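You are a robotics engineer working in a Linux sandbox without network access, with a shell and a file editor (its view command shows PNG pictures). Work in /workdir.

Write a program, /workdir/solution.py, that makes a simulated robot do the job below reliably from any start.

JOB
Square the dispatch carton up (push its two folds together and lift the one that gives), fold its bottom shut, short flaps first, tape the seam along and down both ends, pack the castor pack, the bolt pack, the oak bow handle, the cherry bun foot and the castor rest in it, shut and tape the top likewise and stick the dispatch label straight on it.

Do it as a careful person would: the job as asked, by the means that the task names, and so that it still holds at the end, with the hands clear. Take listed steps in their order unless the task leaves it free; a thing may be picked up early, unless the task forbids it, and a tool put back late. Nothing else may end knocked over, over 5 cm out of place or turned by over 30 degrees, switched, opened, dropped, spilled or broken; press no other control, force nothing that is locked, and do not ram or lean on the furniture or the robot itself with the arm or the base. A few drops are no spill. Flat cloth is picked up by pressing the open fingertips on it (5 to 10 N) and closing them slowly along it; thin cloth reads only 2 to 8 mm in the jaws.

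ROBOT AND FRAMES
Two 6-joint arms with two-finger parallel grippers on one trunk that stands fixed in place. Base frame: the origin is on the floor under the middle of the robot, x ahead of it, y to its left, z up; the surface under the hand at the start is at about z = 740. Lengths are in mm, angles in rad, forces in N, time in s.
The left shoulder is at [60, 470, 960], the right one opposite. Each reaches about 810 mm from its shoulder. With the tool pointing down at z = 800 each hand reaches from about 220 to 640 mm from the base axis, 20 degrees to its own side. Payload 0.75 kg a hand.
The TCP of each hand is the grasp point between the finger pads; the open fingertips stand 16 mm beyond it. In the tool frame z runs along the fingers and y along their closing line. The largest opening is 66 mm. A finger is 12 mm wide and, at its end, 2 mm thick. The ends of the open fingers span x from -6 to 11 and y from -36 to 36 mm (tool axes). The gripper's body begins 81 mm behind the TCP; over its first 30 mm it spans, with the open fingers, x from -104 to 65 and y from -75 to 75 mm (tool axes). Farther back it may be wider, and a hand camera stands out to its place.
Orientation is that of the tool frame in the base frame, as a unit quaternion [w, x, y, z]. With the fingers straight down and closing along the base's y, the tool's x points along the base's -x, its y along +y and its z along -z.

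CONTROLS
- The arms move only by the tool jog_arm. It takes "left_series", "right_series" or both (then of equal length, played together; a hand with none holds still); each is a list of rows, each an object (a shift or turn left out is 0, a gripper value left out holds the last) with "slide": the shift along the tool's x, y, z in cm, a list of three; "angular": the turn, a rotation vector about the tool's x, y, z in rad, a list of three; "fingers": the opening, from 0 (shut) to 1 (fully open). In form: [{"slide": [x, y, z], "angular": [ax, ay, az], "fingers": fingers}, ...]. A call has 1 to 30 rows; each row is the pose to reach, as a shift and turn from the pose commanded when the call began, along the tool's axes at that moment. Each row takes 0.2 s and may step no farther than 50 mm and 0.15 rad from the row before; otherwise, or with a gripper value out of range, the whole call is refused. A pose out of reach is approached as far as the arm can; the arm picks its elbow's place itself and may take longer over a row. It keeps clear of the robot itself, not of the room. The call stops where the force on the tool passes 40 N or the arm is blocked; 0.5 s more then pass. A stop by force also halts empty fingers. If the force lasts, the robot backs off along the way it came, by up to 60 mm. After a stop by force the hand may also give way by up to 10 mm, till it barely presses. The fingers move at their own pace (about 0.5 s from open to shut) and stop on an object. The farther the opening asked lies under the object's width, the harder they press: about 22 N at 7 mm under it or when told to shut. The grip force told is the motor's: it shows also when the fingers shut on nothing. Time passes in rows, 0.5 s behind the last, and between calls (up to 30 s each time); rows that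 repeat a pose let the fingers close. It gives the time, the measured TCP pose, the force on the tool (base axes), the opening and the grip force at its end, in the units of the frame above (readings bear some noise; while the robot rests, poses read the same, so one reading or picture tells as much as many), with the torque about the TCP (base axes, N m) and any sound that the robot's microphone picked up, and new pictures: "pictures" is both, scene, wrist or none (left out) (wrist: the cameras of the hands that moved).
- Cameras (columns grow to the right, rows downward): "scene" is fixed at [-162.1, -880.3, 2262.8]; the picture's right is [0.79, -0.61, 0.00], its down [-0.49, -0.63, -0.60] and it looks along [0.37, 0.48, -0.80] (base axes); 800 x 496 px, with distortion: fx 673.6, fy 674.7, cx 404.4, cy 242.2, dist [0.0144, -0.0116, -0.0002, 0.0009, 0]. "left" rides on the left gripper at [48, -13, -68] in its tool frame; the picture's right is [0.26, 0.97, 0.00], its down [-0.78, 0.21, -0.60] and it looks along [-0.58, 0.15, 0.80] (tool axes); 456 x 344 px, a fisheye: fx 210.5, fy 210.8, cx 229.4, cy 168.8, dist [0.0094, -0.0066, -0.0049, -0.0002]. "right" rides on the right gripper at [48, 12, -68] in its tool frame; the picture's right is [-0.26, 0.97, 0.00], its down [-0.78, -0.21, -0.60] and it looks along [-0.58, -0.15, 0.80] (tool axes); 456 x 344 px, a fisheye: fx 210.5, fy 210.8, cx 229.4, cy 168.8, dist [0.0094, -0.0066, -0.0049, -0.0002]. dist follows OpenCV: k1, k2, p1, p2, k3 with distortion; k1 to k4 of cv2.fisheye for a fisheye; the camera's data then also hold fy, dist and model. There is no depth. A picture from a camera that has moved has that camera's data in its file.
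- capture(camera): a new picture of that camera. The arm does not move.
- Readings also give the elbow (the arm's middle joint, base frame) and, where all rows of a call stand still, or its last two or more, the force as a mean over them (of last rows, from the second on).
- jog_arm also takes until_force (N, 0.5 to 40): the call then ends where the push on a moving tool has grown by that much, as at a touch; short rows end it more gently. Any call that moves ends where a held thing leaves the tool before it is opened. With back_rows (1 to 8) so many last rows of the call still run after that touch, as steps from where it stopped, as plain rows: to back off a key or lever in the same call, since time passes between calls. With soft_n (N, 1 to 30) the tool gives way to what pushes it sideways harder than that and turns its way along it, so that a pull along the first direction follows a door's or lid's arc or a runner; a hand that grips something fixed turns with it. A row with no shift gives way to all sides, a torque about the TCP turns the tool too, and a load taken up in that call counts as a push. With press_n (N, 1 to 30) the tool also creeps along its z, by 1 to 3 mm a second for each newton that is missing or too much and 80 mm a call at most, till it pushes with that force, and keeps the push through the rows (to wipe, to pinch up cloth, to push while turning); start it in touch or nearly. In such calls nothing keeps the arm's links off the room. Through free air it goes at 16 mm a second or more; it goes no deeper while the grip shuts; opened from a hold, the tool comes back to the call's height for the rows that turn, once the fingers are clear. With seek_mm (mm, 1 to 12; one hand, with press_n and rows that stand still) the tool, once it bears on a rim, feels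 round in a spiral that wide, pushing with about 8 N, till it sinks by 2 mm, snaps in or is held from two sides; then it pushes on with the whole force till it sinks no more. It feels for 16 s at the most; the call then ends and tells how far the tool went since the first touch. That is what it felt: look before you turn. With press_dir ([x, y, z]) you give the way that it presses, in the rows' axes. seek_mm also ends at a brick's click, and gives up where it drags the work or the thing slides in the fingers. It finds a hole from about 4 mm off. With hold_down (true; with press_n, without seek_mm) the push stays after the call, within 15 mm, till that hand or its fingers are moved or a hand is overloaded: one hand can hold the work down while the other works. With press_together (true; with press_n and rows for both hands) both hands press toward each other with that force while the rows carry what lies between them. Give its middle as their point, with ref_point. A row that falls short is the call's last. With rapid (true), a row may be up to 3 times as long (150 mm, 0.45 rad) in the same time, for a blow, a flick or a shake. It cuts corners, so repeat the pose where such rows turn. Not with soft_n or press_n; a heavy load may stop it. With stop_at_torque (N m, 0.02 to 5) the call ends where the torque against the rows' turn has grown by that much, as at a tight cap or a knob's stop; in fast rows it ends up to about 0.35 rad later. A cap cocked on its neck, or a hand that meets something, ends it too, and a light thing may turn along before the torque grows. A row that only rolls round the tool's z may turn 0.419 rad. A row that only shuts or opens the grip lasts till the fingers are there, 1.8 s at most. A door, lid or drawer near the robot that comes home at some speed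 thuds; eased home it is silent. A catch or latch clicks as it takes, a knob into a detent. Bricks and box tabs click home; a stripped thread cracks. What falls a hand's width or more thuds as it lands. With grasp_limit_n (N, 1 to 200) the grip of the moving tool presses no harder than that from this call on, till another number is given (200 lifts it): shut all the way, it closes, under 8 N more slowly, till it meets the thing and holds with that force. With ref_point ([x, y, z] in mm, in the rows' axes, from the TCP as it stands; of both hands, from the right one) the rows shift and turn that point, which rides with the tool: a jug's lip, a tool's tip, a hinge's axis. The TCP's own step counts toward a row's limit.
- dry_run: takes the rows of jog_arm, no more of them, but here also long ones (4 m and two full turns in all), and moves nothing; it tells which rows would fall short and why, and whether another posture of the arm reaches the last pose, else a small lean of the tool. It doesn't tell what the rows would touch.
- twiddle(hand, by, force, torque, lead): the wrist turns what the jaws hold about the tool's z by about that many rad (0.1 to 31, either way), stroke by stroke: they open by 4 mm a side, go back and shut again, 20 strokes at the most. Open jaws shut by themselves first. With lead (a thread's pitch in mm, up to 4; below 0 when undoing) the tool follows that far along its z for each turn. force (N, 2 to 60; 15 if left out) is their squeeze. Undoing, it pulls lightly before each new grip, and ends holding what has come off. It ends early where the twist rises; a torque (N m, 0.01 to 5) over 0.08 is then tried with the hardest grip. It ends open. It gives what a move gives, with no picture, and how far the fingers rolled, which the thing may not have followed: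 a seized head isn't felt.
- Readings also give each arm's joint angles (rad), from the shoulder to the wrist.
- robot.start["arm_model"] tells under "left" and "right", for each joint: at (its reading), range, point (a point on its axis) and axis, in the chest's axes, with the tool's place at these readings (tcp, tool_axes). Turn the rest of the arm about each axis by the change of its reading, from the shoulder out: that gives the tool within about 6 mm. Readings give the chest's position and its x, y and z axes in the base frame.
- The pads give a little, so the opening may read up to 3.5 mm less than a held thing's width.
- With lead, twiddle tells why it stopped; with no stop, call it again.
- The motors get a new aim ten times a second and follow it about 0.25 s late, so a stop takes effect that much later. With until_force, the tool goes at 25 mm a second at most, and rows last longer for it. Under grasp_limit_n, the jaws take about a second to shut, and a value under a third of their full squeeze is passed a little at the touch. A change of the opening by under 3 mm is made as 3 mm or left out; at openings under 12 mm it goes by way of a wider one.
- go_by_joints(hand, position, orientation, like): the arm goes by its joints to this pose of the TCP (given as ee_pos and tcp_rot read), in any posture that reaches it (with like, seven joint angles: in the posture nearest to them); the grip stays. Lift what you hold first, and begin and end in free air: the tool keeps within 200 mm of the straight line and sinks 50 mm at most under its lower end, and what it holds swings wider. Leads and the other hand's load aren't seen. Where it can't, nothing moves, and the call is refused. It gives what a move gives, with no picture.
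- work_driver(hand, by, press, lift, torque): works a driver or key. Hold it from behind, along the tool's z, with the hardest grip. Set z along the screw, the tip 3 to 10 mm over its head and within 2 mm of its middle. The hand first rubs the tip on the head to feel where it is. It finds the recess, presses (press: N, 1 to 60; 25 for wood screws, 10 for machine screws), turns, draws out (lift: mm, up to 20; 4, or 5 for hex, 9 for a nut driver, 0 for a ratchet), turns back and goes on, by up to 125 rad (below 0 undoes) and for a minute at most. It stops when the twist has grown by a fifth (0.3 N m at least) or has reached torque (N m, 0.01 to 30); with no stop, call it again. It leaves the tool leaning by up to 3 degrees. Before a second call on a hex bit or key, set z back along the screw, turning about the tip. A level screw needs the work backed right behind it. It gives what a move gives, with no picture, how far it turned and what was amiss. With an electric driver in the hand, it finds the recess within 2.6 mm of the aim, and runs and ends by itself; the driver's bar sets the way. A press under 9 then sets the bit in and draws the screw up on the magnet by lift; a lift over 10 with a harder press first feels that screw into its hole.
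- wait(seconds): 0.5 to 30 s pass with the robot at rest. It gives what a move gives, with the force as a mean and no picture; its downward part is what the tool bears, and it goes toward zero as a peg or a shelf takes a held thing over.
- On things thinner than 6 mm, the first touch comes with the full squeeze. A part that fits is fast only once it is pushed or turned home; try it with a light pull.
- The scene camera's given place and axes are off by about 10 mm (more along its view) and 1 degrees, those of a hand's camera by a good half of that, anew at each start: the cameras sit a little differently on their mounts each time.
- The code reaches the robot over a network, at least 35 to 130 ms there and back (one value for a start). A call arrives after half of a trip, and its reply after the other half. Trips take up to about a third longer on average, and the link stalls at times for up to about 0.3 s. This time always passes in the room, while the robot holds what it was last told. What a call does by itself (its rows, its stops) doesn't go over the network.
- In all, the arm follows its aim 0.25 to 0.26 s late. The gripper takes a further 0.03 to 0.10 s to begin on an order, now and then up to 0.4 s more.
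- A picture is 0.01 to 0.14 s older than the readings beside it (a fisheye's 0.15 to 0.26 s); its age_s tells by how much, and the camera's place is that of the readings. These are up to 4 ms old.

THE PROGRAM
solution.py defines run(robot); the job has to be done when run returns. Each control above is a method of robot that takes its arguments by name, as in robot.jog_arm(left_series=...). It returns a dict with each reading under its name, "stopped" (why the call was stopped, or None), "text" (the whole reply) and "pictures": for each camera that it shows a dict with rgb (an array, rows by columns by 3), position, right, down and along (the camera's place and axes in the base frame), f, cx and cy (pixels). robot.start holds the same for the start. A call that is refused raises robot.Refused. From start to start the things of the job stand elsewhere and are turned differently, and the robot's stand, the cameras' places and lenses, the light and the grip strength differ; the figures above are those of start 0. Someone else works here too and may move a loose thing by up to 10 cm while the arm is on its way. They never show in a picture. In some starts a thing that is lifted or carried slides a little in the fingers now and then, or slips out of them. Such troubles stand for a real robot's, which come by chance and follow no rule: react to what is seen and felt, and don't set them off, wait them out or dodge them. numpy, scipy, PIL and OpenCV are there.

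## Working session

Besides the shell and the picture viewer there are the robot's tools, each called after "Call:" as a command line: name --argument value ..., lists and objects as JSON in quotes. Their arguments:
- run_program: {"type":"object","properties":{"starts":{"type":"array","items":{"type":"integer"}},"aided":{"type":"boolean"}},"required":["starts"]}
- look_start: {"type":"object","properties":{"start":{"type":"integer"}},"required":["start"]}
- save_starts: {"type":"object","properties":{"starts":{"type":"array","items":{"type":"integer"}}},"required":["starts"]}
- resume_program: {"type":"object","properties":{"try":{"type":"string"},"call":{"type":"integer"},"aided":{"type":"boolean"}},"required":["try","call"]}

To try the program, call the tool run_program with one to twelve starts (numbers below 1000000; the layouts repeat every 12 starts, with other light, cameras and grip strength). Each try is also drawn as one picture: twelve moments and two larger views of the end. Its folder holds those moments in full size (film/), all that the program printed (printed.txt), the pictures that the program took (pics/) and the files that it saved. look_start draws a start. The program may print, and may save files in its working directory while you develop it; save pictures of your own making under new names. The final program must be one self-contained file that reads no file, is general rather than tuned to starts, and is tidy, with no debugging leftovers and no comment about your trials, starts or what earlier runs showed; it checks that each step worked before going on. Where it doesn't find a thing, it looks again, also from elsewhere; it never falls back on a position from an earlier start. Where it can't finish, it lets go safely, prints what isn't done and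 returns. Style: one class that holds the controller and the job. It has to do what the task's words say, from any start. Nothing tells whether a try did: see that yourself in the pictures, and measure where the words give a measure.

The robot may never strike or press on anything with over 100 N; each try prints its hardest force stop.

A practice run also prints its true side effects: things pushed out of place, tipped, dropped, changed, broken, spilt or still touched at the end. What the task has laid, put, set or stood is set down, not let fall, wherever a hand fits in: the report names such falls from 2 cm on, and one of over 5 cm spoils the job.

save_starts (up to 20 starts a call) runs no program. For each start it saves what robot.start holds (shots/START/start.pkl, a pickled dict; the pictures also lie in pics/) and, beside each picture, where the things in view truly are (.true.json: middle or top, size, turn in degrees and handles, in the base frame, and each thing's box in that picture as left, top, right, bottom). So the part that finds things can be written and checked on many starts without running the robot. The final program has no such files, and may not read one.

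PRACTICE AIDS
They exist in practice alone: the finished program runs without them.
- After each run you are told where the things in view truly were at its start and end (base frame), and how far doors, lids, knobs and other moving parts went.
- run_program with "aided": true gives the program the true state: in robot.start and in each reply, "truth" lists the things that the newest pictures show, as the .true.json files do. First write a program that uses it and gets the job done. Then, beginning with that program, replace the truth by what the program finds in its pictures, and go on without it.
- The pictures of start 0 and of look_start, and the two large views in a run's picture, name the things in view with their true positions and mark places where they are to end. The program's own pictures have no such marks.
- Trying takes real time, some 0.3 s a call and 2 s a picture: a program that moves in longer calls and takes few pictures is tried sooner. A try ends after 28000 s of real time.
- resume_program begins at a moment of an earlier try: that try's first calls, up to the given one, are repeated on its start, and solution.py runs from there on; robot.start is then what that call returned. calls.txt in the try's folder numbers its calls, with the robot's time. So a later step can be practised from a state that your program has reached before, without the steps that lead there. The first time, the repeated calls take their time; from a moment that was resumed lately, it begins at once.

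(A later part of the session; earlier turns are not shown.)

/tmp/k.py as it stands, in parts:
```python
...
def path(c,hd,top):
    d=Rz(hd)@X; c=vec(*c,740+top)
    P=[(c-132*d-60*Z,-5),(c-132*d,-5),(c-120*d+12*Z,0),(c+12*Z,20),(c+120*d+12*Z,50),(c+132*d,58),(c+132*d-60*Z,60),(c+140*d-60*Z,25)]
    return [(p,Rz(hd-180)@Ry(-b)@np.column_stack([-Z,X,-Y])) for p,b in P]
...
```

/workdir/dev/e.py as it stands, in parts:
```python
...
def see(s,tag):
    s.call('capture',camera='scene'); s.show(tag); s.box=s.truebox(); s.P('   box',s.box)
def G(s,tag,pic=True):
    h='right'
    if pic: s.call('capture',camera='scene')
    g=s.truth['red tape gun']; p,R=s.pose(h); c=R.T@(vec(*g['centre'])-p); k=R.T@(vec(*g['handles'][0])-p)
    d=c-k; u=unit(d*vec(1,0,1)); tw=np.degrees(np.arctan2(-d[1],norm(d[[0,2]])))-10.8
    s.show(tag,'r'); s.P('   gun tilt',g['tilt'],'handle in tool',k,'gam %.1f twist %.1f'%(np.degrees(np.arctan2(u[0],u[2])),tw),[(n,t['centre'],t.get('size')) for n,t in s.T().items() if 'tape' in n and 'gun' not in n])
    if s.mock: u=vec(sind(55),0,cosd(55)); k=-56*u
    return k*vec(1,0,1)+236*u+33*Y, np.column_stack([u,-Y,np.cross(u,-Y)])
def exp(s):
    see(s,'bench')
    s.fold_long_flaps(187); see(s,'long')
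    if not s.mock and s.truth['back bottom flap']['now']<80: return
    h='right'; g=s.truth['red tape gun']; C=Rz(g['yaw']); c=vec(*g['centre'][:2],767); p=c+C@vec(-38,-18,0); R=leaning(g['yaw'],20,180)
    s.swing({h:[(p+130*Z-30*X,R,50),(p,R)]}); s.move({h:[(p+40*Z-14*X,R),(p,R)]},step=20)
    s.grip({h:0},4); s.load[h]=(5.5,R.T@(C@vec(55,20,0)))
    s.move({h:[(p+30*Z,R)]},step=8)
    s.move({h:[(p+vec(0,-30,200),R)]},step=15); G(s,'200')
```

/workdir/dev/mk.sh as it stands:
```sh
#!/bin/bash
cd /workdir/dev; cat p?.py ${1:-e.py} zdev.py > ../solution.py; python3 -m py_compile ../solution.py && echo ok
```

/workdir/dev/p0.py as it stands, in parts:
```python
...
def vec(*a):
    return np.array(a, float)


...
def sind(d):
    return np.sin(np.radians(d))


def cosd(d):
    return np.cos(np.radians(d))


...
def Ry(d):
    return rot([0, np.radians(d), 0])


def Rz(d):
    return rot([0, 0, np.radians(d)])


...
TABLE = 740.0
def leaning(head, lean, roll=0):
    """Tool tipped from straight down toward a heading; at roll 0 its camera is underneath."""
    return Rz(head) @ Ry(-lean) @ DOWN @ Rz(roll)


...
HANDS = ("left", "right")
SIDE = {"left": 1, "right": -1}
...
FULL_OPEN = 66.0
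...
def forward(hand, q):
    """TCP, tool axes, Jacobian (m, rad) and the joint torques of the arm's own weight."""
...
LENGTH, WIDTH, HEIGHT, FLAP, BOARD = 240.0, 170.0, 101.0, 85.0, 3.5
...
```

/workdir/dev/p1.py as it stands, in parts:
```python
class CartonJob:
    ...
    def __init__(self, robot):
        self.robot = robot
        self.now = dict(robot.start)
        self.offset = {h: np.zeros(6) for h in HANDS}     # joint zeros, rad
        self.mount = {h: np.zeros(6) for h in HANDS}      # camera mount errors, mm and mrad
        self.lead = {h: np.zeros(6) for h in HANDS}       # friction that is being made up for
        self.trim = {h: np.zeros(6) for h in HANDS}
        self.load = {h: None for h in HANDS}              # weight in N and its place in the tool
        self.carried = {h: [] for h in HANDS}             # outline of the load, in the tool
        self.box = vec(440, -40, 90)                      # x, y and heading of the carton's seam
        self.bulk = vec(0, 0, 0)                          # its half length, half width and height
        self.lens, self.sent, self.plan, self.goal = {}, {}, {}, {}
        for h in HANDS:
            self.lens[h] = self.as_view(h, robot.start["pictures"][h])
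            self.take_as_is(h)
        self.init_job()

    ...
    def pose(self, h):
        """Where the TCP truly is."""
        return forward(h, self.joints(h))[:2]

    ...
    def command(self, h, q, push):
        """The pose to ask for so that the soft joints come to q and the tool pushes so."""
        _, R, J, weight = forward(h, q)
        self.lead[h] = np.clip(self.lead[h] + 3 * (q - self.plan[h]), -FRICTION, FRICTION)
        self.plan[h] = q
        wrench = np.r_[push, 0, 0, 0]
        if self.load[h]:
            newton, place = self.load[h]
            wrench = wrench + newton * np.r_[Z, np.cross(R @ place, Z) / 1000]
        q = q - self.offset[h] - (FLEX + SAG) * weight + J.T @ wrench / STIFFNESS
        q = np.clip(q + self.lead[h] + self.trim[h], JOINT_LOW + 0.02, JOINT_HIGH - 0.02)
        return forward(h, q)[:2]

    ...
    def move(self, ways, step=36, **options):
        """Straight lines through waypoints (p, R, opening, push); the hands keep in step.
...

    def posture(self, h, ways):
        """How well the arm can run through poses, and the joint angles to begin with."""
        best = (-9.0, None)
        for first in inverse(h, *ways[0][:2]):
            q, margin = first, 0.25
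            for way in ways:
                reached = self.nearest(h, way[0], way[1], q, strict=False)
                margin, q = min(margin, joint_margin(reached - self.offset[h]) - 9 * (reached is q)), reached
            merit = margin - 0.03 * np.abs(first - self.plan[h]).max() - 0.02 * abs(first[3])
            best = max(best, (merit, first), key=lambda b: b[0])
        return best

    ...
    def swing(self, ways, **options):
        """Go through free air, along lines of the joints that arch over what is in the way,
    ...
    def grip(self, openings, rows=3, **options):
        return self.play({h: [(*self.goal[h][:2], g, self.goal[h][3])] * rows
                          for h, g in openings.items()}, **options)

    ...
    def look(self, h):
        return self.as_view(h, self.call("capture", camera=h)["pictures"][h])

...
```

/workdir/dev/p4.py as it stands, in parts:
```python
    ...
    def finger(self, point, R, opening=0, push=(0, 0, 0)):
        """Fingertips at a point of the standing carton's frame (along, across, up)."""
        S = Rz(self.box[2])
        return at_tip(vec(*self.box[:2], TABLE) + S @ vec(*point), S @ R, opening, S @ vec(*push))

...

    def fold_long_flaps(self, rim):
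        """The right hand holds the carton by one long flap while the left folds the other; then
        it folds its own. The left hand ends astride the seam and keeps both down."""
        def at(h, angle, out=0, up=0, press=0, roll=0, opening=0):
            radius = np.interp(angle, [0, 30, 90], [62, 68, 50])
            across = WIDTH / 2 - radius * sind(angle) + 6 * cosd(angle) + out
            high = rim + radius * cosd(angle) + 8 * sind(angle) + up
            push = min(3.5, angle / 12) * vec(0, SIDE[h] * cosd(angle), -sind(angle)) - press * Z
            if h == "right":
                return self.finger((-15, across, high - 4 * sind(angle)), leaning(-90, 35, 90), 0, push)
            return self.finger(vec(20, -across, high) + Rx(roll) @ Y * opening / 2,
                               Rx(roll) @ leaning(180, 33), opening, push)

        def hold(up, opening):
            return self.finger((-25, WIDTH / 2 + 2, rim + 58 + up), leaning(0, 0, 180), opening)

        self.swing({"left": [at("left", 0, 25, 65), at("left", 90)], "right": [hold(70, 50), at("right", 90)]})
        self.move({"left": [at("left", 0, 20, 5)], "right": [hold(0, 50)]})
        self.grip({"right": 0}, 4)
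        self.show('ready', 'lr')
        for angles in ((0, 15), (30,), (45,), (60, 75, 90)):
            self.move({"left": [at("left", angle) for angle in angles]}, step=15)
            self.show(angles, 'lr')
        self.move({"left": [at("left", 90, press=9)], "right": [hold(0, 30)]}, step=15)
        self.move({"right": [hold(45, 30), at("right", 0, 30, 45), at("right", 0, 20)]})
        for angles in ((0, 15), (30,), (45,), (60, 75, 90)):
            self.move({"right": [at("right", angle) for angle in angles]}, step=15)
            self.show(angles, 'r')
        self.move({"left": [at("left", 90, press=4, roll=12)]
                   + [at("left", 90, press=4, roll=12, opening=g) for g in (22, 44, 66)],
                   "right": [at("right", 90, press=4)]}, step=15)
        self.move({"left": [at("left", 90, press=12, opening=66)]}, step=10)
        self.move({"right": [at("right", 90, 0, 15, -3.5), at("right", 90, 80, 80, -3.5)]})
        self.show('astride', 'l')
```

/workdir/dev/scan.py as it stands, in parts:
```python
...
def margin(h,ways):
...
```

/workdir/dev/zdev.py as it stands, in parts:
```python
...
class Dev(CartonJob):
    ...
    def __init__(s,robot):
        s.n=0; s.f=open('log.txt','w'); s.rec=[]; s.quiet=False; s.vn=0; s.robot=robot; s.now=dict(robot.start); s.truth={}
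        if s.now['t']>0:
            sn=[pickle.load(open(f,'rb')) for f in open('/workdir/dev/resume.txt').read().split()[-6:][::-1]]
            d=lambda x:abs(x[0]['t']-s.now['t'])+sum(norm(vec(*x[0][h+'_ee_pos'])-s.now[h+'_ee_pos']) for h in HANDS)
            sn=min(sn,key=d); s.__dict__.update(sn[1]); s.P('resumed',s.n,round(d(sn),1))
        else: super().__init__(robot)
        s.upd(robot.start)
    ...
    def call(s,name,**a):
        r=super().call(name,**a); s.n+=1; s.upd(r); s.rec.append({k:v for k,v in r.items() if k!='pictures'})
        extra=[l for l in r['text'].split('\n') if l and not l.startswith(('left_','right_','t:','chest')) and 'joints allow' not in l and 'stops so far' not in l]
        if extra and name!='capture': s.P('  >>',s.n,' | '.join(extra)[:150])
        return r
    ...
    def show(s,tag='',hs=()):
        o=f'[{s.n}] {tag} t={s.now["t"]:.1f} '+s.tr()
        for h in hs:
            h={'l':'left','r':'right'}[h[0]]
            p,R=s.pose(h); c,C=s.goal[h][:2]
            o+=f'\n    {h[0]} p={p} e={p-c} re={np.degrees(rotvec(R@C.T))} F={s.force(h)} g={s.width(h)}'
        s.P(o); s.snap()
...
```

```bash
cd /workdir && cat $(dev/L)/log.txt
```

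```text
resumed 63 0.7
[64] bench t=180.7 C[362, -187, 876] y-40 t90 a=87.7 lbo=89 rbo=89 
   box [ 420.  -122.5  140. ]
[68] ready t=192.1 C[361, -188, 876] y-41 t90 a=87.7 lbo=89 rbo=89 
    l p=[ 470.7  -19.9 1002.1] e=[ 1.4 -0.9 -5.3] re=[0.6 0.2 0.2] F=[ 3.5 -5.3  0.2] g=0.0
    r p=[ 383.  -205.6  999.3] e=[-0.2 -0.4 -1.7] re=[-0.2 -0.4 -0.5] F=[ 0.  -1.1  3.8] g=2.4
[69] (0, 15) t=193.7 C[360, -190, 876] y-41 t89 a=87.7 babo=8 lbo=89 rbo=89 
    l p=[ 452.3  -42.5 1008.4] e=[6.8 4.9 3.2] re=[-0.  -0.3  0.8] F=[-0.9  6.1 -0.8] g=0.0
    r p=[ 382.2 -206.6  999.3] e=[-1.  -1.4 -1.7] re=[-0.6  0.  -0.2] F=[-1.3 -2.9  2.9] g=2.4
[70] (30,) t=194.8 C[360, -191, 876] y-41 t89 a=87.7 babo=16 fbo=3 lbo=89 rbo=89 
    l p=[ 444.1  -53.4 1007. ] e=[10.   7.6  3.7] re=[ 0.4 -0.3  1. ] F=[0.4 9.  1.3] g=0.0
    r p=[ 381.8 -207.2  999.2] e=[-1.4 -2.  -1.8] re=[-0.8  0.2 -0.1] F=[-2.5 -4.   3.1] g=2.4
[71] (45,) t=195.8 C[359, -192, 876] y-41 t90 a=87.8 babo=30 lbo=89 rbo=89 
    l p=[432.6 -67.6 995.9] e=[6.  2.4 4.9] re=[-0.4 -0.7  0.6] F=[2.8 1.7 6.1] g=0.0
    r p=[ 381.8 -207.3  999.2] e=[-1.4 -2.1 -1.8] re=[-0.8  0.2 -0.1] F=[-1.7 -2.4  4.5] g=2.4
[72] (60, 75, 90) t=197.2 C[359, -191, 876] y-41 t90 a=87.7 babo=56 lbo=89 rbo=89 
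    l p=[440.8 -67.3 961.1] e=[20.3 10.  12.7] re=[-0.5 -1.5  1.5] F=[3.5 2.  9.8] g=0.0
    r p=[ 381.9 -207.3  999.1] e=[-1.3 -2.1 -1.9] re=[-0.8  0.2 -0.1] F=[-2.4 -3.4  3.9] g=2.4
[75] (0, 15) t=202.6 C[343, -209, 876] y-42 t90 a=88.9 babo=34 bat=-9 lbo=89 rbo=89 
    r p=[ 379. -196. 1003.] e=[ 1.  -0.2 -0.9] re=[ 0.   0.3 -0.2] F=[-2.1 -1.3 -0.5] g=0.0
[76] (30,) t=203.7 C[343, -209, 876] y-42 t90 a=88.9 babo=34 bat=-9 lbo=89 rbo=89 
    r p=[ 391.1 -181.4  999.3] e=[ 1.7  0.9 -1.7] re=[-0.1  0.4 -0.3] F=[-1.7 -1.9 -0.4] g=0.0
[77] (45,) t=204.7 C[343, -209, 876] y-42 t90 a=88.9 babo=34 bat=-9 lbo=89 rbo=89 
    r p=[ 397.1 -171.7  985. ] e=[-0.   1.4 -2.9] re=[-0.2  0.4 -0.3] F=[-1.7 -2.3 -0.3] g=0.0
[78] (60, 75, 90) t=206.5 C[343, -210, 876] y-42 t90 a=89 babo=34 bat=-9 fbo=11 lbo=89 rbo=89 
    r p=[ 411.4 -159.4  971.3] e=[ 8.3  6.6 27.2] re=[ 2.6 -3.2  0.2] F=[ 1.   0.9 24.5] g=0.0
[81] astride t=211.3 C[301, -294, 876] y-30 t90 a=87.7 babo=26 fbo=26 lbo=89 rbo=89 
    l p=[396.9 -98.9 919.3] e=[ -2.4   3.6 -29.2] re=[2.8 1.6 0.6] F=[-0.3  1.4  1.7] g=65.6
[82] long t=211.3 C[301, -294, 876] y-30 t90 a=87.7 babo=26 fbo=26 lbo=89 rbo=89 
   box [ 346.5 -220.   150. ]
real 39 s, sim 211 s
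```

View /workdir/runs/048_start6/film.png

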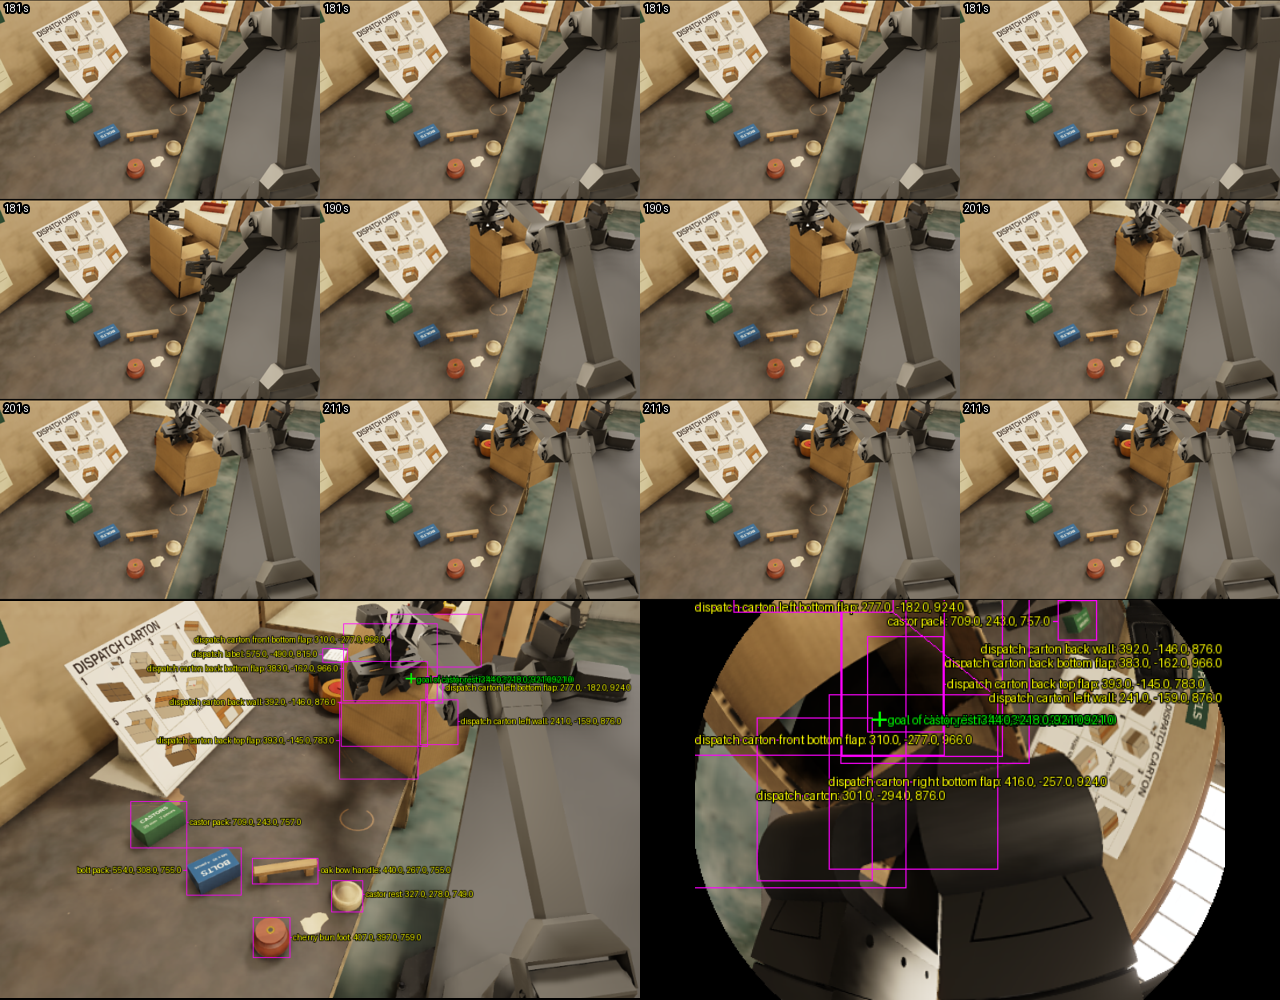

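```bash
cd /workdir && python3 - <<'E'
import re
s=open('dev/p4.py').read()
i=s.index('    def fold_long_flaps')
s=s[:i]+'''    def fold_long_flaps(self, rim):
        """The right hand holds the carton by one long flap while the left creases the other, and
        the left holds it down while the right creases its own."""
        def at(h, inward, up, angle=0, push=0):
            R = leaning(-90, 35, 90) if h == "right" else leaning(180, 33)
            return self.finger((SIDE[h] * 18, SIDE[h] * (inward - WIDTH / 2), rim + up), R, 0,
                               push * vec(0, SIDE[h] * cosd(angle), -sind(angle)))

        def hold(up, opening):
            return self.finger((-25, WIDTH / 2 + 2, rim + 58 + up), leaning(0, 0, 180), opening)

        def crease(h):
            for way in ((8, 66, 10, 3), (28, 64, 27, 3.7), (45, 53, 45, 3.7), (57, 38, 60, 3.7), (61, 22, 75, 4)):
                self.move({h: [at(h, *way)]}, step=15)
                self.show(way, h[0])
                self.make_up(h)
            self.move({h: [at(h, 60, 6, 90, 5), at(h, 60, 5, 90, 11)]}, step=10)
            self.show('flat', h[0])

        self.swing({"left": [at("left", -30, 125), at("left", 60, 5)], "right": [hold(70, 50), at("right", 60, 5)]})
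        self.move({"left": [at("left", -25, 66)], "right": [hold(0, 50)]})
        self.grip({"right": 0}, 4)
        crease("left")
        self.move({"right": [hold(0, 30)] * 2 + [hold(45, 30), at("right", -35, 110), at("right", -25, 66)]})
        crease("right")
        self.trim = {h: np.zeros(6) for h in HANDS}
        self.move({h: [at(h, 55, 10, 90, 3), at(h, 35, 45), at(h, 0, 110)] for h in HANDS}, step=20)

    def astride(self, rim, along, up, push=0):
        return self.finger((along, 0, rim + 6 + up), leaning(180, 33), FULL_OPEN, (0, 0, -push))

    def hold_shut(self, rim):
        """The left hand comes down astride the seam and presses both long flaps shut."""
        self.move({"left": [self.astride(rim, 20, 90), self.astride(rim, 20, 50)]})
        self.make_up("left")
        self.move({"left": [self.astride(rim, 20, 30, 2), self.astride(rim, 20, 0, 9),
                            self.astride(rim, 20, 0, 14)]}, step=10)
        self.show('astride', 'l')
'''
open('dev/p4.py','w').write(s)
s=open('dev/p1.py').read()
s=s.replace('''    def posture(self''','''    def make_up(self, h, along=(1, 1, 0)):
        """Add what the hand has fallen short of its goal to all further commands."""
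        miss = (self.goal[h][0] - self.pose(h)[0]) * along / 1000
        self.trim[h] += np.linalg.lstsq(forward(h, self.plan[h])[2], np.r_[miss, 0, 0, 0], rcond=0.02)[0]

    def posture(self''')
open('dev/p1.py','w').write(s)
s=open('dev/e.py').read()
s=s.replace("""see(s,'long')
    if not s.mock and s.truth['back bottom flap']['now']<80: return
""","""see(s,'long')
    if not s.mock and min(s.truth[k+' bottom flap']['now'] for k in('back','front'))<48: return
""")
s+="    s.hold_shut(187); see(s,'shut')\n"
open('dev/e.py','w').write(s)
E
sh dev/mk.sh && python3 dev/mock.py runs/046_start6 63
```

```text
ok
real 0 s, sim 228 s
```

Call:
resume_program --try "046_start6" --call 63 --aided true

```text
start 6: the program ran to its end; ended at 211 s after 20 calls; force stops 1, the hardest at 40 N; side effects: none; picture: runs/049_start6/film.png
truly, at the start (base frame, mm): dispatch carton middle [490.0, 40.0, 742.0], turned -90.0 degrees; castor pack middle [709.0, 243.0, 757.0], turned -111.0 degrees; dispatch carton inside top [445.0, 40.0, 828.0], turned -90.0 degrees; bolt pack middle [554.0, 308.0, 755.0], turned 55.0 degrees; oak bow handle middle [440.0, 267.0, 755.0], turned -149.0 degrees; cherry bun foot middle [407.0, 397.0, 759.0], turned -148.0 degrees; castor rest middle [327.0, 278.0, 749.0], turned -41.0 degrees; dispatch label middle [575.0, -490.0, 815.0], turned -90.0 degrees; dispatch carton back bottom flap middle [396.0, -130.0, 752.0], turned to 0.0 degrees (shut 90.0, open 0.0); dispatch carton front bottom flap middle [396.0, 40.0, 742.0], turned to 0.0 degrees (shut 90.0, open 0.0); dispatch carton left bottom flap middle [400.0, 75.0, 749.0], turned to 0.0 degrees (shut 90.0, open 0.0); dispatch carton back wall middle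 [490.0, -130.0, 752.0], turned to 178.0 degrees (shut 90.0, open 0.0); dispatch carton left wall middle [490.0, 75.0, 749.0], turned to 2.0 degrees (shut 90.0, open 0.0); dispatch carton left top flap middle [580.0, 75.0, 749.0], turned to 0.0 degrees (shut 90.0, open 0.0); dispatch carton back top flap middle [584.0, -130.0, 752.0], turned to 0.0 degrees (shut 90.0, open 0.0); dispatch carton front top flap middle [584.0, 40.0, 742.0], turned to 0.0 degrees (shut 90.0, open 0.0)
truly, at the end (base frame, mm): dispatch carton middle [405.0, -158.0, 876.0], turned -36.0 degrees; castor pack middle [709.0, 243.0, 757.0], turned -111.0 degrees; dispatch carton inside top [457.0, -88.0, 921.0], turned -36.0 degrees; bolt pack middle [554.0, 308.0, 755.0], turned 55.0 degrees; oak bow handle middle [440.0, 267.0, 755.0], turned -149.0 degrees; cherry bun foot middle [407.0, 397.0, 759.0], turned -148.0 degrees; castor rest middle [327.0, 278.0, 749.0], turned -41.0 degrees; dispatch label middle [575.0, -490.0, 815.0], turned -90.0 degrees; dispatch carton front bottom flap middle [411.0, -150.0, 969.0], turned to 13.4 degrees (shut 90.0, open 0.0); dispatch carton back bottom flap middle [493.0, -50.0, 953.0], turned to 53.0 degrees (shut 90.0, open 0.0); dispatch carton left bottom flap middle [395.0, -45.0, 924.0], turned to 88.8 degrees (shut 90.0, open 0.0); dispatch carton right bottom flap middle [524.0, -135.0, 924.0], turned to 88.9 degrees (shut 90.0, open 0.0); dispatch carton back wall middle [513.0, -22.0, 876.0], turned to 92.3 degrees (shut 90.0, open 0.0); dispatch carton left wall middle [361.0, -18.0, 876.0], turned to 87.7 degrees (shut 90.0, open 0.0); dispatch carton right wall middle [557.0, -162.0, 876.0], turned to 87.7 degrees (shut 90.0, open 0.0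); dispatch carton front top flap middle [405.0, -158.0, 783.0], turned to 0.4 degrees (shut 90.0, open 0.0)
truly, parts that move: dispatch carton back bottom flap turns from 90 (shut) to 0 (open) degrees: 0 at the start, 0 to 90.3 on the way, 53 at the end; dispatch carton front bottom flap turns from 90 (shut) to 0 (open) degrees: 0 at the start, -0.1 to 31.4 on the way, 13.4 at the end; dispatch carton left bottom flap turns from 90 (shut) to 0 (open) degrees: 0 at the start, 0 to 90.2 on the way, 88.8 at the end; dispatch carton back wall turns from 90 (shut) to 0 (open) degrees: 178 at the start, 91.6 to 178 on the way, 92.3 at the end; dispatch carton left wall turns from 90 (shut) to 0 (open) degrees: 2 at the start, 2 to 88.4 on the way, 87.7 at the end; dispatch carton left top flap turns from 90 (shut) to 0 (open) degrees: 0 at the start, 0 to 0 on the way, -0 at the end; dispatch carton back top flap turns from 90 (shut) to 0 (open) degrees: 0 at the start, 0 to 17.9 on the way, 5.9 at the end; dispatch carton front top flap turns from 90 (shut) to 0 (open) degrees: 0 at the start, 0 to 0.4 on the way, 0.4 at the end
```

```bash
cd /workdir && cat $(dev/L)/log.txt
```

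```text
resumed 63 0.7
[64] bench t=180.7 C[362, -187, 876] y-40 t90 a=87.7 lbo=89 rbo=89 
   box [ 420.  -122.5  140. ]
[69] (8, 66, 10, 3) t=193.2 C[361, -189, 876] y-40 t89 a=87.7 babo=10 lbo=89 rbo=89 
    l p=[ 450.3  -46.2 1009.4] e=[1.3 0.2 2.9] re=[-0.1 -0.2  0.2] F=[-1.3  7.  -0.3] g=0.0
[70] (28, 64, 27, 3.7) t=194.3 C[360, -190, 876] y-40 t89 a=87.7 babo=19 fbo=3 lbo=89 rbo=89 
    l p=[ 440.4  -58.2 1006.6] e=[4.3 3.5 2.1] re=[ 0.1 -0.2  0.7] F=[1.8 6.9 1.7] g=0.0
[71] (45, 53, 45, 3.7) t=195.3 C[359, -192, 876] y-41 t90 a=87.7 babo=30 fbo=2 lbo=89 rbo=89 
    l p=[433.1 -70.8 997. ] e=[7.8 3.9 3.6] re=[ 0.1 -0.7  1.1] F=[0.1 9.8 2.4] g=0.0
[72] (57, 38, 60, 3.7) t=196.3 C[359, -192, 876] y-41 t90 a=88.3 babo=55 fbo=2 lbo=89 rbo=89 
    l p=[419.5 -81.6 978.6] e=[2.  2.3 0.2] re=[ 0.2 -0.6  1.3] F=[4.5 0.5 5.3] g=0.0
[73] (61, 22, 75, 4) t=197.4 C[359, -192, 876] y-41 t90 a=88.3 babo=71 fbo=2 lbo=89 rbo=89 
    l p=[412.5 -88.3 964.3] e=[-2.4 -1.3  1.9] re=[ 0.5 -0.7  1.2] F=[2.4 1.3 6.3] g=0.0
[74] flat t=198.6 C[359, -191, 876] y-41 t90 a=88.4 babo=90 lbo=90 rbo=90 
    l p=[410.6 -89.7 944.7] e=[-5.  -3.6 -0.7] re=[ 0.1 -0.3  0.6] F=[-0.3  0.7 14.6] g=0.0
[76] (8, 66, 10, 3) t=203.1 C[361, -189, 876] y-41 t90 a=88.4 babo=90 bat=3 fbo=12 lbo=90 rbo=90 
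    r p=[ 379.  -201.2 1003.8] e=[ 0.6 -1.1 -2.3] re=[-0.4  0.2 -0.1] F=[-4.6 -4.6 -0.6] g=0.0
[77] (28, 64, 27, 3.7) t=204.4 C[365, -186, 876] y-41 t90 a=88.4 babo=90 bat=6 fbo=25 lbo=90 rbo=90 
    r p=[ 392.5 -186.1 1001.6] e=[ 1.2 -1.3 -2.5] re=[-0.5  0.3 -0.1] F=[-6.4 -7.7  1.4] g=0.0
[78] (45, 53, 45, 3.7) t=205.5 C[380, -179, 876] y-38 t91 a=88.1 babo=90 bat=14 fbo=25 lbo=90 rbo=90 
    r p=[ 407.2 -176.6 1000.4] e=[ 5.  -4.9  7.3] re=[ 0.3 -1.  -1. ] F=[ -9.1 -13.   10.9] g=0.0
[79] (57, 38, 60, 3.7) t=206.5 C[391, -175, 875] y-35 t91 a=87.7 babo=90 bat=18 fbo=26 lbo=90 rbo=90 
    r p=[ 418.1 -169.2  999.3] e=[ 8.2 -6.7 21.2] re=[ 1.3 -2.2 -2.2] F=[ -9.8 -18.4  18.5] g=0.0
[80] (61, 22, 75, 4) t=207.5 C[394, -174, 875] y-34 t91 a=87.7 babo=90 bat=18 fbo=29 lbo=90 rbo=90 
    r p=[ 421.6 -166.3  997.5] e=[ 9.1 -6.8 35.4] re=[ 2.5 -4.1 -3.1] F=[ -8.7 -21.3  28.2] g=0.0
  >> 81 stopped in row 3 (right hand): the force on the tool passed its limit at 40 N (the readings are from after the stop); the commanded pose is now the me
[81] flat t=208.6 C[394, -175, 876] y-34 t91 a=87.7 babo=90 bat=17 fbo=31 lbo=90 rbo=90 
    r p=[ 421.4 -164.3  995.8] e=[0. 0. 0.] re=[0. 0. 0.] F=[-1.8 -1.   3.8] g=0.0
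[83] long t=211.2 C[405, -158, 876] y-36 t90 a=87.7 babo=53 bat=6 fbo=13 lbo=89 rbo=89 
   box [459. -90. 144.]
real 33 s, sim 211 s
```

```bash
cd /workdir && cat dev/rec.py dev/film.py; python3 - <<'E'
import pickle,numpy as np
r=pickle.load(open('runs/049_start6/rec.pkl','rb'))
for i,x in enumerate(r):
    if i+64<74: continue
    T={t['name'].replace('dispatch carton ',''):t for t in x['truth']}
    print(i+64,x['t'],x['left_ee_pos'],x['left_force'],x['right_ee_pos'],x['right_force'],x['right_torque'],[(k,T[k]['now'],T[k]['centre']) for k in T if 'bottom' in k and 'front' in k])
for k,t in T.items():
    if 'bottom' in k: print(t)
E
ls runs/049_start6/film
```

```text
"""rec.py RUN from to : readings per call"""
import sys,pickle,numpy as np
np.set_printoptions(precision=0,suppress=True)
r=pickle.load(open(sys.argv[1]+'/rec.pkl','rb')); a,b=int(sys.argv[2]),int(sys.argv[3])
for i,x in list(enumerate(r))[a:b]:
    o=f"{i} t={x.get('t')} "
    for h in('left','right'):
        if h+'_ee_pos' in x:
            o+=f"{h[0]} {np.array(x[h+'_ee_pos'])} F{np.array(x[h+'_force'])} "
            if 'cmd' in x: o+=f"e{np.array(x[h+'_ee_pos'])-x['cmd'][h][0]} "
    for t in x.get('truth') or []:
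        if t['name']=='dispatch carton': o+=f"C{t['centre']} {t['yaw']} {t['tilt']} "
        if t['name'].endswith('left wall'): o+=f"a={t['now']} {t['centre']}"
    print(o)
"""film.py RUN i j k.. : crops of film frames"""
import sys,glob
from PIL import Image,ImageDraw
fs=sorted(glob.glob(sys.argv[1]+'/film/*.png')); fs=[fs[int(i)] for i in sys.argv[2:]]
n=min(3,len(fs)); W,H=480,420; o=Image.new('RGB',(W*n,H*((len(fs)+n-1)//n)))
for i,f in enumerate(fs):
    im=Image.open(f).convert('RGB'); w,h=im.size; c=im.crop((int(.33*w),int(.12*h),int(.73*w),int(.12*h+.35*w))).resize((W,H),Image.BICUBIC)
    ImageDraw.Draw(c).text((3,3),f.split('/')[-1],fill='yellow'); o.paste(c,(i%n*W,i//n*H))
o.save('/tmp/a.png')
74 198.6 [406.3, -105.9, 950.7] [-0.3, 0.7, 14.6] [385.9, -213.5, 999.1] [0.3, -2.7, 4.8] [-0.05, 0.26, 0.15] [('front bottom flap', 1.8, [360.0, -190.0, 970.0])]
75 201.8 [405.8, -106.1, 950.5] [0.2, 0.9, 14.6] [360.2, -229.6, 1001.8] [0.3, 0.2, 1.7] [-0.04, 0.05, 0.0] [('front bottom flap', 1.4, [360.0, -191.0, 970.0])]
76 203.1 [408.4, -103.8, 950.4] [0.2, 4.6, 15.0] [382.6, -205.2, 1001.3] [-4.6, -4.6, -0.6] [0.0, 0.01, 0.03] [('front bottom flap', 12.1, [367.0, -182.0, 969.0])]
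77 204.4 [412.0, -101.1, 950.4] [-0.7, 8.1, 13.7] [396.3, -190.3, 998.7] [-6.4, -7.7, 1.4] [-0.07, 0.07, 0.06] [('front bottom flap', 24.8, [377.0, -172.0, 966.0])]
78 205.5 [424.7, -92.0, 948.7] [0.5, 13.3, 12.5] [411.2, -180.9, 997.2] [-9.1, -13.0, 10.9] [0.01, 0.06, 0.11] [('front bottom flap', 24.9, [392.0, -164.0, 965.0])]
79 206.5 [433.2, -86.1, 947.5] [4.5, 9.1, 11.5] [422.2, -173.5, 995.8] [-9.8, -18.4, 18.5] [0.0, 0.1, 0.16] [('front bottom flap', 26.2, [403.0, -158.0, 964.0])]
80 207.5 [436.7, -83.3, 947.6] [4.2, 14.2, 11.5] [425.9, -170.4, 993.9] [-8.7, -21.3, 28.2] [0.14, 0.05, 0.11] [('front bottom flap', 28.6, [406.0, -155.0, 964.0])]
81 208.6 [439.6, -81.3, 949.7] [-1.5, 3.3, 2.6] [425.8, -168.2, 992.1] [-1.8, -1.0, 3.8] [0.08, -0.02, 0.02] [('front bottom flap', 31.4, [407.0, -155.0, 963.0])]
82 211.2 [486.7, -26.0, 1091.2] [-3.3, 4.0, -1.5] [377.2, -211.1, 1046.0] [-0.6, -0.3, -1.9] [-0.01, -0.04, 0.03] [('front bottom flap', 13.4, [411.0, -150.0, 969.0])]
00_181s.png
01_181s.png
02_181s.png
03_181s.png
04_181s.png
05_192s.png
06_192s.png
07_203s.png
08_203s.png
09_211s.png
10_211s.png
11_211s.pngTraceback (most recent call last):
  File "<stdin>", line 6, in <module>
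KeyError: 't'
```

```bash
cd /workdir && sed -i 's/if h == "right" else leaning(180, 33)$/if h == "right" else Rx(18) @ leaning(180, 30)/' dev/p4.py && sh dev/mk.sh && python3 dev/mock.py runs/046_start6 63 && grep mock /tmp/mock/log.txt | tail -22
```

```text
ok
real 0 s, sim 227 s
  mock 68 r:[41, 14, 84, 0, 83, 81] m43
  mock 69 l:[48, 37, 51, 13, 59, 10] m33
  mock 70 l:[51, 38, 50, 11, 59, 12] m32
  mock 71 l:[52, 39, 51, 11, 57, 14] m31
  mock 72 l:[54, 40, 52, 10, 55, 15] m30
  mock 73 l:[54, 40, 54, 10, 52, 15] m30
  mock 74 l:[54, 41, 57, 11, 49, 14] m29
  mock 75 r:[37, -12, 121, 12, 38, 70] m57
  mock 76 r:[38, -6, 114, 11, 38, 72] m64
  mock 77 r:[39, -2, 111, 10, 38, 73] m67
  mock 78 r:[40, 1, 108, 10, 36, 73] m69
  mock 79 r:[40, 4, 108, 10, 34, 73] m66
  mock 80 r:[40, 6, 108, 11, 31, 72] m64
  mock 81 r:[40, 8, 110, 12, 28, 71] m62
  mock 82 l:[48, 38, 41, 12, 68, 11] m24 r:[38, -10, 109, 9, 46, 74] m69
  mock 85 r:[19, 3, 122, -11, 36, -154] m21
  mock 86 r:[17, 25, 121, -22, 15, -142] m33
  mock 87 r:[17, 25, 121, -22, 15, -142] m33
  mock 88 r:[17, 21, 121, -17, 20, -148] m27
  mock 89 r:[12, 0, 111, -5, 50, -165] m10
  mock 91 l:[63, 45, 38, -13, 67, 25] m20
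  mock 92 l:[63, 45, 48, -14, 57, 27] m25
```

Call:
resume_program --try "046_start6" --call 63 --aided true

```text
start 6: the program ran to its end; ended at 211 s after 20 calls; force stops 0; side effects: none; picture: runs/050_start6/film.png
truly, at the start (base frame, mm): dispatch carton middle [490.0, 40.0, 742.0], turned -90.0 degrees; castor pack middle [709.0, 243.0, 757.0], turned -111.0 degrees; dispatch carton inside top [445.0, 40.0, 828.0], turned -90.0 degrees; bolt pack middle [554.0, 308.0, 755.0], turned 55.0 degrees; oak bow handle middle [440.0, 267.0, 755.0], turned -149.0 degrees; cherry bun foot middle [407.0, 397.0, 759.0], turned -148.0 degrees; castor rest middle [327.0, 278.0, 749.0], turned -41.0 degrees; dispatch label middle [575.0, -490.0, 815.0], turned -90.0 degrees; dispatch carton back bottom flap middle [396.0, -130.0, 752.0], turned to 0.0 degrees (shut 90.0, open 0.0); dispatch carton front bottom flap middle [396.0, 40.0, 742.0], turned to 0.0 degrees (shut 90.0, open 0.0); dispatch carton left bottom flap middle [400.0, 75.0, 749.0], turned to 0.0 degrees (shut 90.0, open 0.0); dispatch carton back wall middle [490.0, -130.0, 752.0], turned to 178.0 degrees (shut 90.0, open 0.0); dispatch carton left wall middle [490.0, 75.0, 749.0], turned to 2.0 degrees (shut 90.0, open 0.0); dispatch carton left top flap middle [580.0, 75.0, 749.0], turned to 0.0 degrees (shut 90.0, open 0.0); dispatch carton back top flap middle [584.0, -130.0, 752.0], turned to 0.0 degrees (shut 90.0, open 0.0); dispatch carton front top flap middle [584.0, 40.0, 742.0], turned to 0.0 degrees (shut 90.0, open 0.0)
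truly, at the end (base frame, mm): dispatch carton middle [358.0, -190.0, 876.0], turned -42.0 degrees; castor pack middle [709.0, 243.0, 757.0], turned -111.0 degrees; dispatch carton inside top [416.0, -126.0, 921.0], turned -42.0 degrees; bolt pack middle [554.0, 308.0, 755.0], turned 55.0 degrees; oak bow handle middle [440.0, 267.0, 755.0], turned -149.0 degrees; cherry bun foot middle [407.0, 397.0, 759.0], turned -148.0 degrees; castor rest middle [327.0, 278.0, 749.0], turned -41.0 degrees; dispatch label middle [575.0, -490.0, 815.0], turned -90.0 degrees; dispatch carton front bottom flap middle [378.0, -167.0, 957.0], turned to 45.5 degrees (shut 90.0, open 0.0); dispatch carton back bottom flap middle [450.0, -86.0, 953.0], turned to 53.1 degrees (shut 90.0, open 0.0); dispatch carton right bottom flap middle [474.0, -178.0, 924.0], turned to 88.9 degrees (shut 90.0, open 0.0); dispatch carton left bottom flap middle [357.0, -72.0, 924.0], turned to 88.8 degrees (shut 90.0, open 0.0); dispatch carton back wall middle [473.0, -60.0, 876.0], turned to 89.7 degrees (shut 90.0, open 0.0); dispatch carton right wall middle [506.0, -207.0, 876.0], turned to 90.3 degrees (shut 90.0, open 0.0); dispatch carton left wall middle [325.0, -43.0, 876.0], turned to 90.3 degrees (shut 90.0, open 0.0); dispatch carton front top flap middle [359.0, -189.0, 783.0], turned to 1.8 degrees (shut 90.0, open 0.0)
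truly, parts that move: dispatch carton back bottom flap turns from 90 (shut) to 0 (open) degrees: 0 at the start, 0 to 90.3 on the way, 53.1 at the end; dispatch carton front bottom flap turns from 90 (shut) to 0 (open) degrees: 0 at the start, 0 to 90.3 on the way, 45.5 at the end; dispatch carton left bottom flap turns from 90 (shut) to 0 (open) degrees: 0 at the start, 0 to 90.2 on the way, 88.8 at the end; dispatch carton back wall turns from 90 (shut) to 0 (open) degrees: 178 at the start, 89.7 to 178 on the way, 89.7 at the end; dispatch carton left wall turns from 90 (shut) to 0 (open) degrees: 2 at the start, 2 to 90.3 on the way, 90.3 at the end; dispatch carton left top flap turns from 90 (shut) to 0 (open) degrees: 0 at the start, 0 to 0 on the way, -0 at the end; dispatch carton back top flap turns from 90 (shut) to 0 (open) degrees: 0 at the start, -1.5 to 2.4 on the way, 1.4 at the end; dispatch carton front top flap turns from 90 (shut) to 0 (open) degrees: 0 at the start, 0 to 1.8 on the way, 1.8 at the end
```

```bash
cd /workdir && cat $(dev/L)/log.txt | tail -n +12
```

```text
[73] (61, 22, 75, 4) t=197.2 C[359, -191, 876] y-41 t90 a=89 babo=72 fbo=2 lbo=89 rbo=89 
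    l p=[416.3 -85.3 962.9] e=[-2.  -1.2  0.8] re=[ 0.3 -0.5  1.5] F=[3.1 3.  5.1] g=0.0
[74] flat t=198.4 C[360, -191, 876] y-41 t90 a=89.2 babo=90 fbo=2 lbo=90 rbo=90 
    l p=[414.6 -86.3 944.1] e=[-4.3 -2.9 -1.1] re=[-0.  -0.3  0.8] F=[-1.2  4.7 15.7] g=0.0
[76] (8, 66, 10, 3) t=202.9 C[360, -190, 876] y-41 t90 a=89.2 babo=90 fbo=13 lbo=90 rbo=90 
    r p=[ 379.4 -201.8 1003.6] e=[ 1.  -1.8 -2.5] re=[-0.6  0.5 -0.3] F=[-4.7 -5.  -0.6] g=0.0
[77] (28, 64, 27, 3.7) t=203.9 C[361, -189, 876] y-41 t90 a=89.2 babo=90 bat=2 fbo=28 lbo=90 rbo=90 
    r p=[ 391.5 -185.9 1000.3] e=[ 0.3 -1.1 -3.8] re=[-0.3  0.2 -0.1] F=[-5.5 -6.9  0.5] g=0.0
[78] (45, 53, 45, 3.7) t=205.0 C[361, -189, 876] y-41 t90 a=89.1 babo=90 bat=2 fbo=45 lbo=90 rbo=90 
    r p=[ 402.2 -172.9  989. ] e=[ 0.1 -1.1 -4.1] re=[-0.7  0.5 -0.6] F=[-4.8 -6.7  0.3] g=0.0
[79] (57, 38, 60, 3.7) t=206.0 C[361, -188, 876] y-41 t90 a=89.1 babo=90 bat=2 fbo=62 lbo=90 rbo=90 
    r p=[ 410.4 -162.9  974. ] e=[ 0.5 -0.4 -4.1] re=[-0.6  0.5 -0.4] F=[-4.8 -6.2  2. ] g=0.0
[80] (61, 22, 75, 4) t=207.0 C[361, -189, 876] y-41 t90 a=89.1 babo=90 fbo=73 lbo=90 rbo=90 
    r p=[ 413.9 -158.3  961.6] e=[ 1.4  1.2 -0.5] re=[ 0.3 -0.2 -0.4] F=[ 1.  -1.9  6. ] g=0.0
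[81] flat t=208.2 C[357, -193, 876] y-41 t90 a=89.1 babo=90 fbo=90 lbo=90 rbo=90 
    r p=[ 411.  -159.8  941.2] e=[-0.8  0.4 -4. ] re=[-0.3  0.1 -0.2] F=[ 1.7 -2.8 11.7] g=0.0
[83] long t=210.5 C[358, -190, 876] y-42 t90 a=90.3 babo=53 fbo=46 lbo=89 rbo=89 
   box [ 415.5 -125.   138. ]
real 34 s, sim 210 s
```

```bash
cd /workdir && cat > /tmp/s.py <<'E'
import sys; sys.path.insert(0,'/workdir/dev')
from scan import *
def way(c,head,rim,a,z,b,gam=67,L=180):
    u=vec(sind(gam),0,cosd(gam)); A=np.column_stack([u,-Y,np.cross(u,-Y)]); r=L*u+33*Y
    R=Rz(head+180)@Ry(-b)@np.column_stack([-Z,X,-Y])@A.T
    return vec(*c,740+rim+z)+a*Rz(head)@X-R@r,R
for c,head in(((420,-110),140),((400,-90),125),((400,-60),110),((380,-20),90)):
  for rim in(187,105):
    print(c,head,rim)
    for a,z in((-135,-55),(0,15),(135,-55)):
        print('  ',a,[(b,margin('right',[way(c,head,rim,a,z,b)])[0]) for b in(-60,-45,-30,-15,0,15,30,45,60,75)])
E
python3 /tmp/s.py; grep -A3 "gam" runs/041_start6/log.txt | head
```

```text
(420, -110) 140 187
   -135 [(-60, 21), (-45, 32), (-30, 42), (-15, 52), (0, 60), (15, 66), (30, 61), (45, 56), (60, 53), (75, 48)]
   0 [(-60, 45), (-45, 54), (-30, 63), (-15, 69), (0, 72), (15, 70), (30, 68), (45, 67), (60, 62), (75, 53)]
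   135 [(-60, 47), (-45, 57), (-30, 58), (-15, 59), (0, 62), (15, 66), (30, 61), (45, 52), (60, 43), (75, 32)]
(420, -110) 140 105
   -135 [(-60, 12), (-45, 24), (-30, 35), (-15, 45), (0, 53), (15, 57), (30, 55), (45, 52), (60, 46), (75, 34)]
   0 [(-60, 36), (-45, 46), (-30, 56), (-15, 63), (0, 62), (15, 60), (30, 59), (45, 59), (60, 52), (75, 42)]
   135 [(-60, 33), (-45, 44), (-30, 53), (-15, 53), (0, 55), (15, 59), (30, 52), (45, 43), (60, 33), (75, 21)]
(400, -90) 125 187
   -135 [(-60, 40), (-45, 51), (-30, 60), (-15, 61), (0, 60), (15, 59), (30, 59), (45, 60), (60, 54), (75, 43)]
   0 [(-60, 56), (-45, 58), (-30, 61), (-15, 65), (0, 70), (15, 71), (30, 64), (45, 56), (60, 47), (75, 38)]
   135 [(-60, 49), (-45, 51), (-30, 57), (-15, 64), (0, 61), (15, 54), (30, 44), (45, 33), (60, 21), (75, 8)]
(400, -90) 125 105
   -135 [(-60, 28), (-45, 40), (-30, 50), (-15, 55), (0, 52), (15, 52), (30, 53), (45, 52), (60, 42), (75, 30)]
   0 [(-60, 47), (-45, 53), (-30, 53), (-15, 56), (0, 60), (15, 65), (30, 59), (45, 50), (60, 40), (75, 29)]
   135 [(-60, 36), (-45, 47), (-30, 52), (-15, 56), (0, 53), (15, 47), (30, 38), (45, 26), (60, 13), (75, -2)]
(400, -60) 110 187
   -135 [(-60, 45), (-45, 45), (-30, 46), (-15, 50), (0, 55), (15, 61), (30, 63), (45, 53), (60, 43), (75, 32)]
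   0 [(-60, 44), (-45, 50), (-30, 58), (-15, 68), (0, 68), (15, 59), (30, 49), (45, 38), (60, 26), (75, 14)]
   135 [(-60, 51), (-45, 57), (-30, 59), (-15, 55), (0, 47), (15, 35), (30, 16), (45, -99), (60, -99), (75, -99)]
(400, -60) 110 105
   -135 [(-60, 37), (-45, 43), (-30, 42), (-15, 43), (0, 48), (15, 54), (30, 54), (45, 44), (60, 33), (75, 21)]
   0 [(-60, 41), (-45, 44), (-30, 50), (-15, 58), (0, 63), (15, 55), (30, 45), (45, 34), (60, 21), (75, 8)]
   135 [(-60, 35), (-45, 45), (-30, 48), (-15, 47), (0, 41), (15, 30), (30, 15), (45, -99), (60, -99), (75, -99)]
(380, -20) 90 187
   -135 [(-60, 17), (-45, 23), (-30, 33), (-15, 46), (0, 59), (15, 58), (30, 49), (45, 38), (60, 24), (75, 11)]
   0 [(-60, 38), (-45, 49), (-30, 56), (-15, 65), (0, 54), (15, 39), (30, -99), (45, -99), (60, -99), (75, -99)]
   135 [(-60, 45), (-45, 48), (-30, 46), (-15, 37), (0, 17), (15, -99), (30, -99), (45, -99), (60, -99), (75, -99)]
(380, -20) 90 105
   -135 [(-60, 17), (-45, 20), (-30, 28), (-15, 39), (0, 49), (15, 54), (30, 43), (45, 30), (60, 17), (75, 2)]
   0 [(-60, 36), (-45, 43), (-30, 55), (-15, 49), (0, 50), (15, 38), (30, 20), (45, -99), (60, -99), (75, -99)]
   135 [(-60, 31), (-45, 37), (-30, 38), (-15, 32), (0, 18), (15, -99), (30, -99), (45, -99), (60, -99), (75, -99)]
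   gun tilt 0 handle in tool [-51.5  -0.  -20.2] gam 70.1 twist -0.5 []
[65] 30 t=147.6 C[444, -249, 885] y-7 t90 a=91.5 babo=2 lbo=70 rbo=57 
    r p=[ 462.4 -367.1  795.7] e=[ 1.4  0.9 -1.3] re=[-0.1  0.1  0.2] F=[-0.5 -0.2 -6.5] g=21.8
   gun tilt 3 handle in tool [-50.3   4.7 -23.8] gam 67.0 twist -1.4 []
[67] 200 t=150.7 C[444, -249, 885] y-7 t90 a=91.5 babo=2 bat=-14 lbo=70 rbo=57 
    r p=[ 461.2 -396.3  967.9] e=[0.2 1.7 0.9] re=[ 0.  -0.3  0.4] F=[ 0.7  0.1 -5.9] g=21.8
   gun tilt 3 handle in tool [-49.    5.3 -26.7] gam 66.7 twist -1.5 []
real 49 s, sim 151 s
```

```bash
cd /workdir && python3 - <<'E'
s=open('dev/p4.py').read()
s=s.replace('''        crease("right")
''','''        crease("right")
        self.call("wait", seconds=3)
''')
open('dev/p4.py','w').write(s)
s=open('dev/p1.py').read()
s=s.replace('''wrench = np.r_[push, 0, 0, 0]''','''wrench = np.r_[push, np.cross(R @ self.contact[h], push) / 1000]''')
s=s.replace('''        self.box = vec(440''','''        self.contact = {h: np.zeros(3) for h in HANDS}    # where in the tool a push acts
        self.box = vec(440''')
open('dev/p1.py','w').write(s)
s=open('dev/zdev.py').read()
s=s.replace("sn=min(sn,key=d); s.__dict__","sn=min(sn,key=d); s.contact={h:np.zeros(3) for h in HANDS}; s.__dict__")
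open('dev/zdev.py','w').write(s)
s=open('dev/e.py').read()
s=s.replace("sind(55),0,cosd(55)","sind(67),0,cosd(67)").replace("G(s,'200')","s.gun=G(s,'200')")
s=s.replace("    s.hold_shut(187); see(s,'shut')\n","""    r,A=s.gun; s.carried[h]=[r+A@vec(u,v,w) for u,v in((11,-11),(-105,112),(-50,60),(-160,60),(-295,33)) for w in(-29,29)]; s.contact[h]=r
    s.hold_shut(187); see(s,'shut')
    s.bulk=vec(125,90,200)
    s.swing({h:[roller(s,-190,-20,-35),roller(s,135,-55,55)]}); s.move({h:[roller(s,-160,-55,-35)]}); s.gun=G(s,'before')
    s.look('right'); s.look('left')
def roller(s,a,z,b,push=(0,0),across=0,rim=187):
    r,A=s.gun; S=Rz(s.box[2]); R=S@Rz(180)@Ry(-b)@np.column_stack([-Z,X,-Y])@A.T
    return vec(*s.box[:2],TABLE+rim+z)+S@vec(a,across,0)-R@r,R,0,S@vec(push[0],0,push[1])
""")
open('dev/e.py','w').write(s)
E
sh dev/mk.sh && python3 dev/mock.py runs/046_start6 63 && grep mock /tmp/mock/log.txt | tail -4
```

```text
ok
real 0 s, sim 237 s
  mock 92 l:[63, 45, 38, -13, 67, 25] m20
  mock 93 l:[63, 45, 48, -14, 57, 27] m25
  mock 95 r:[-2, 37, 65, 75, 63, -57] m33
  mock 96 r:[0, 34, 77, 80, 59, -67] m36
```

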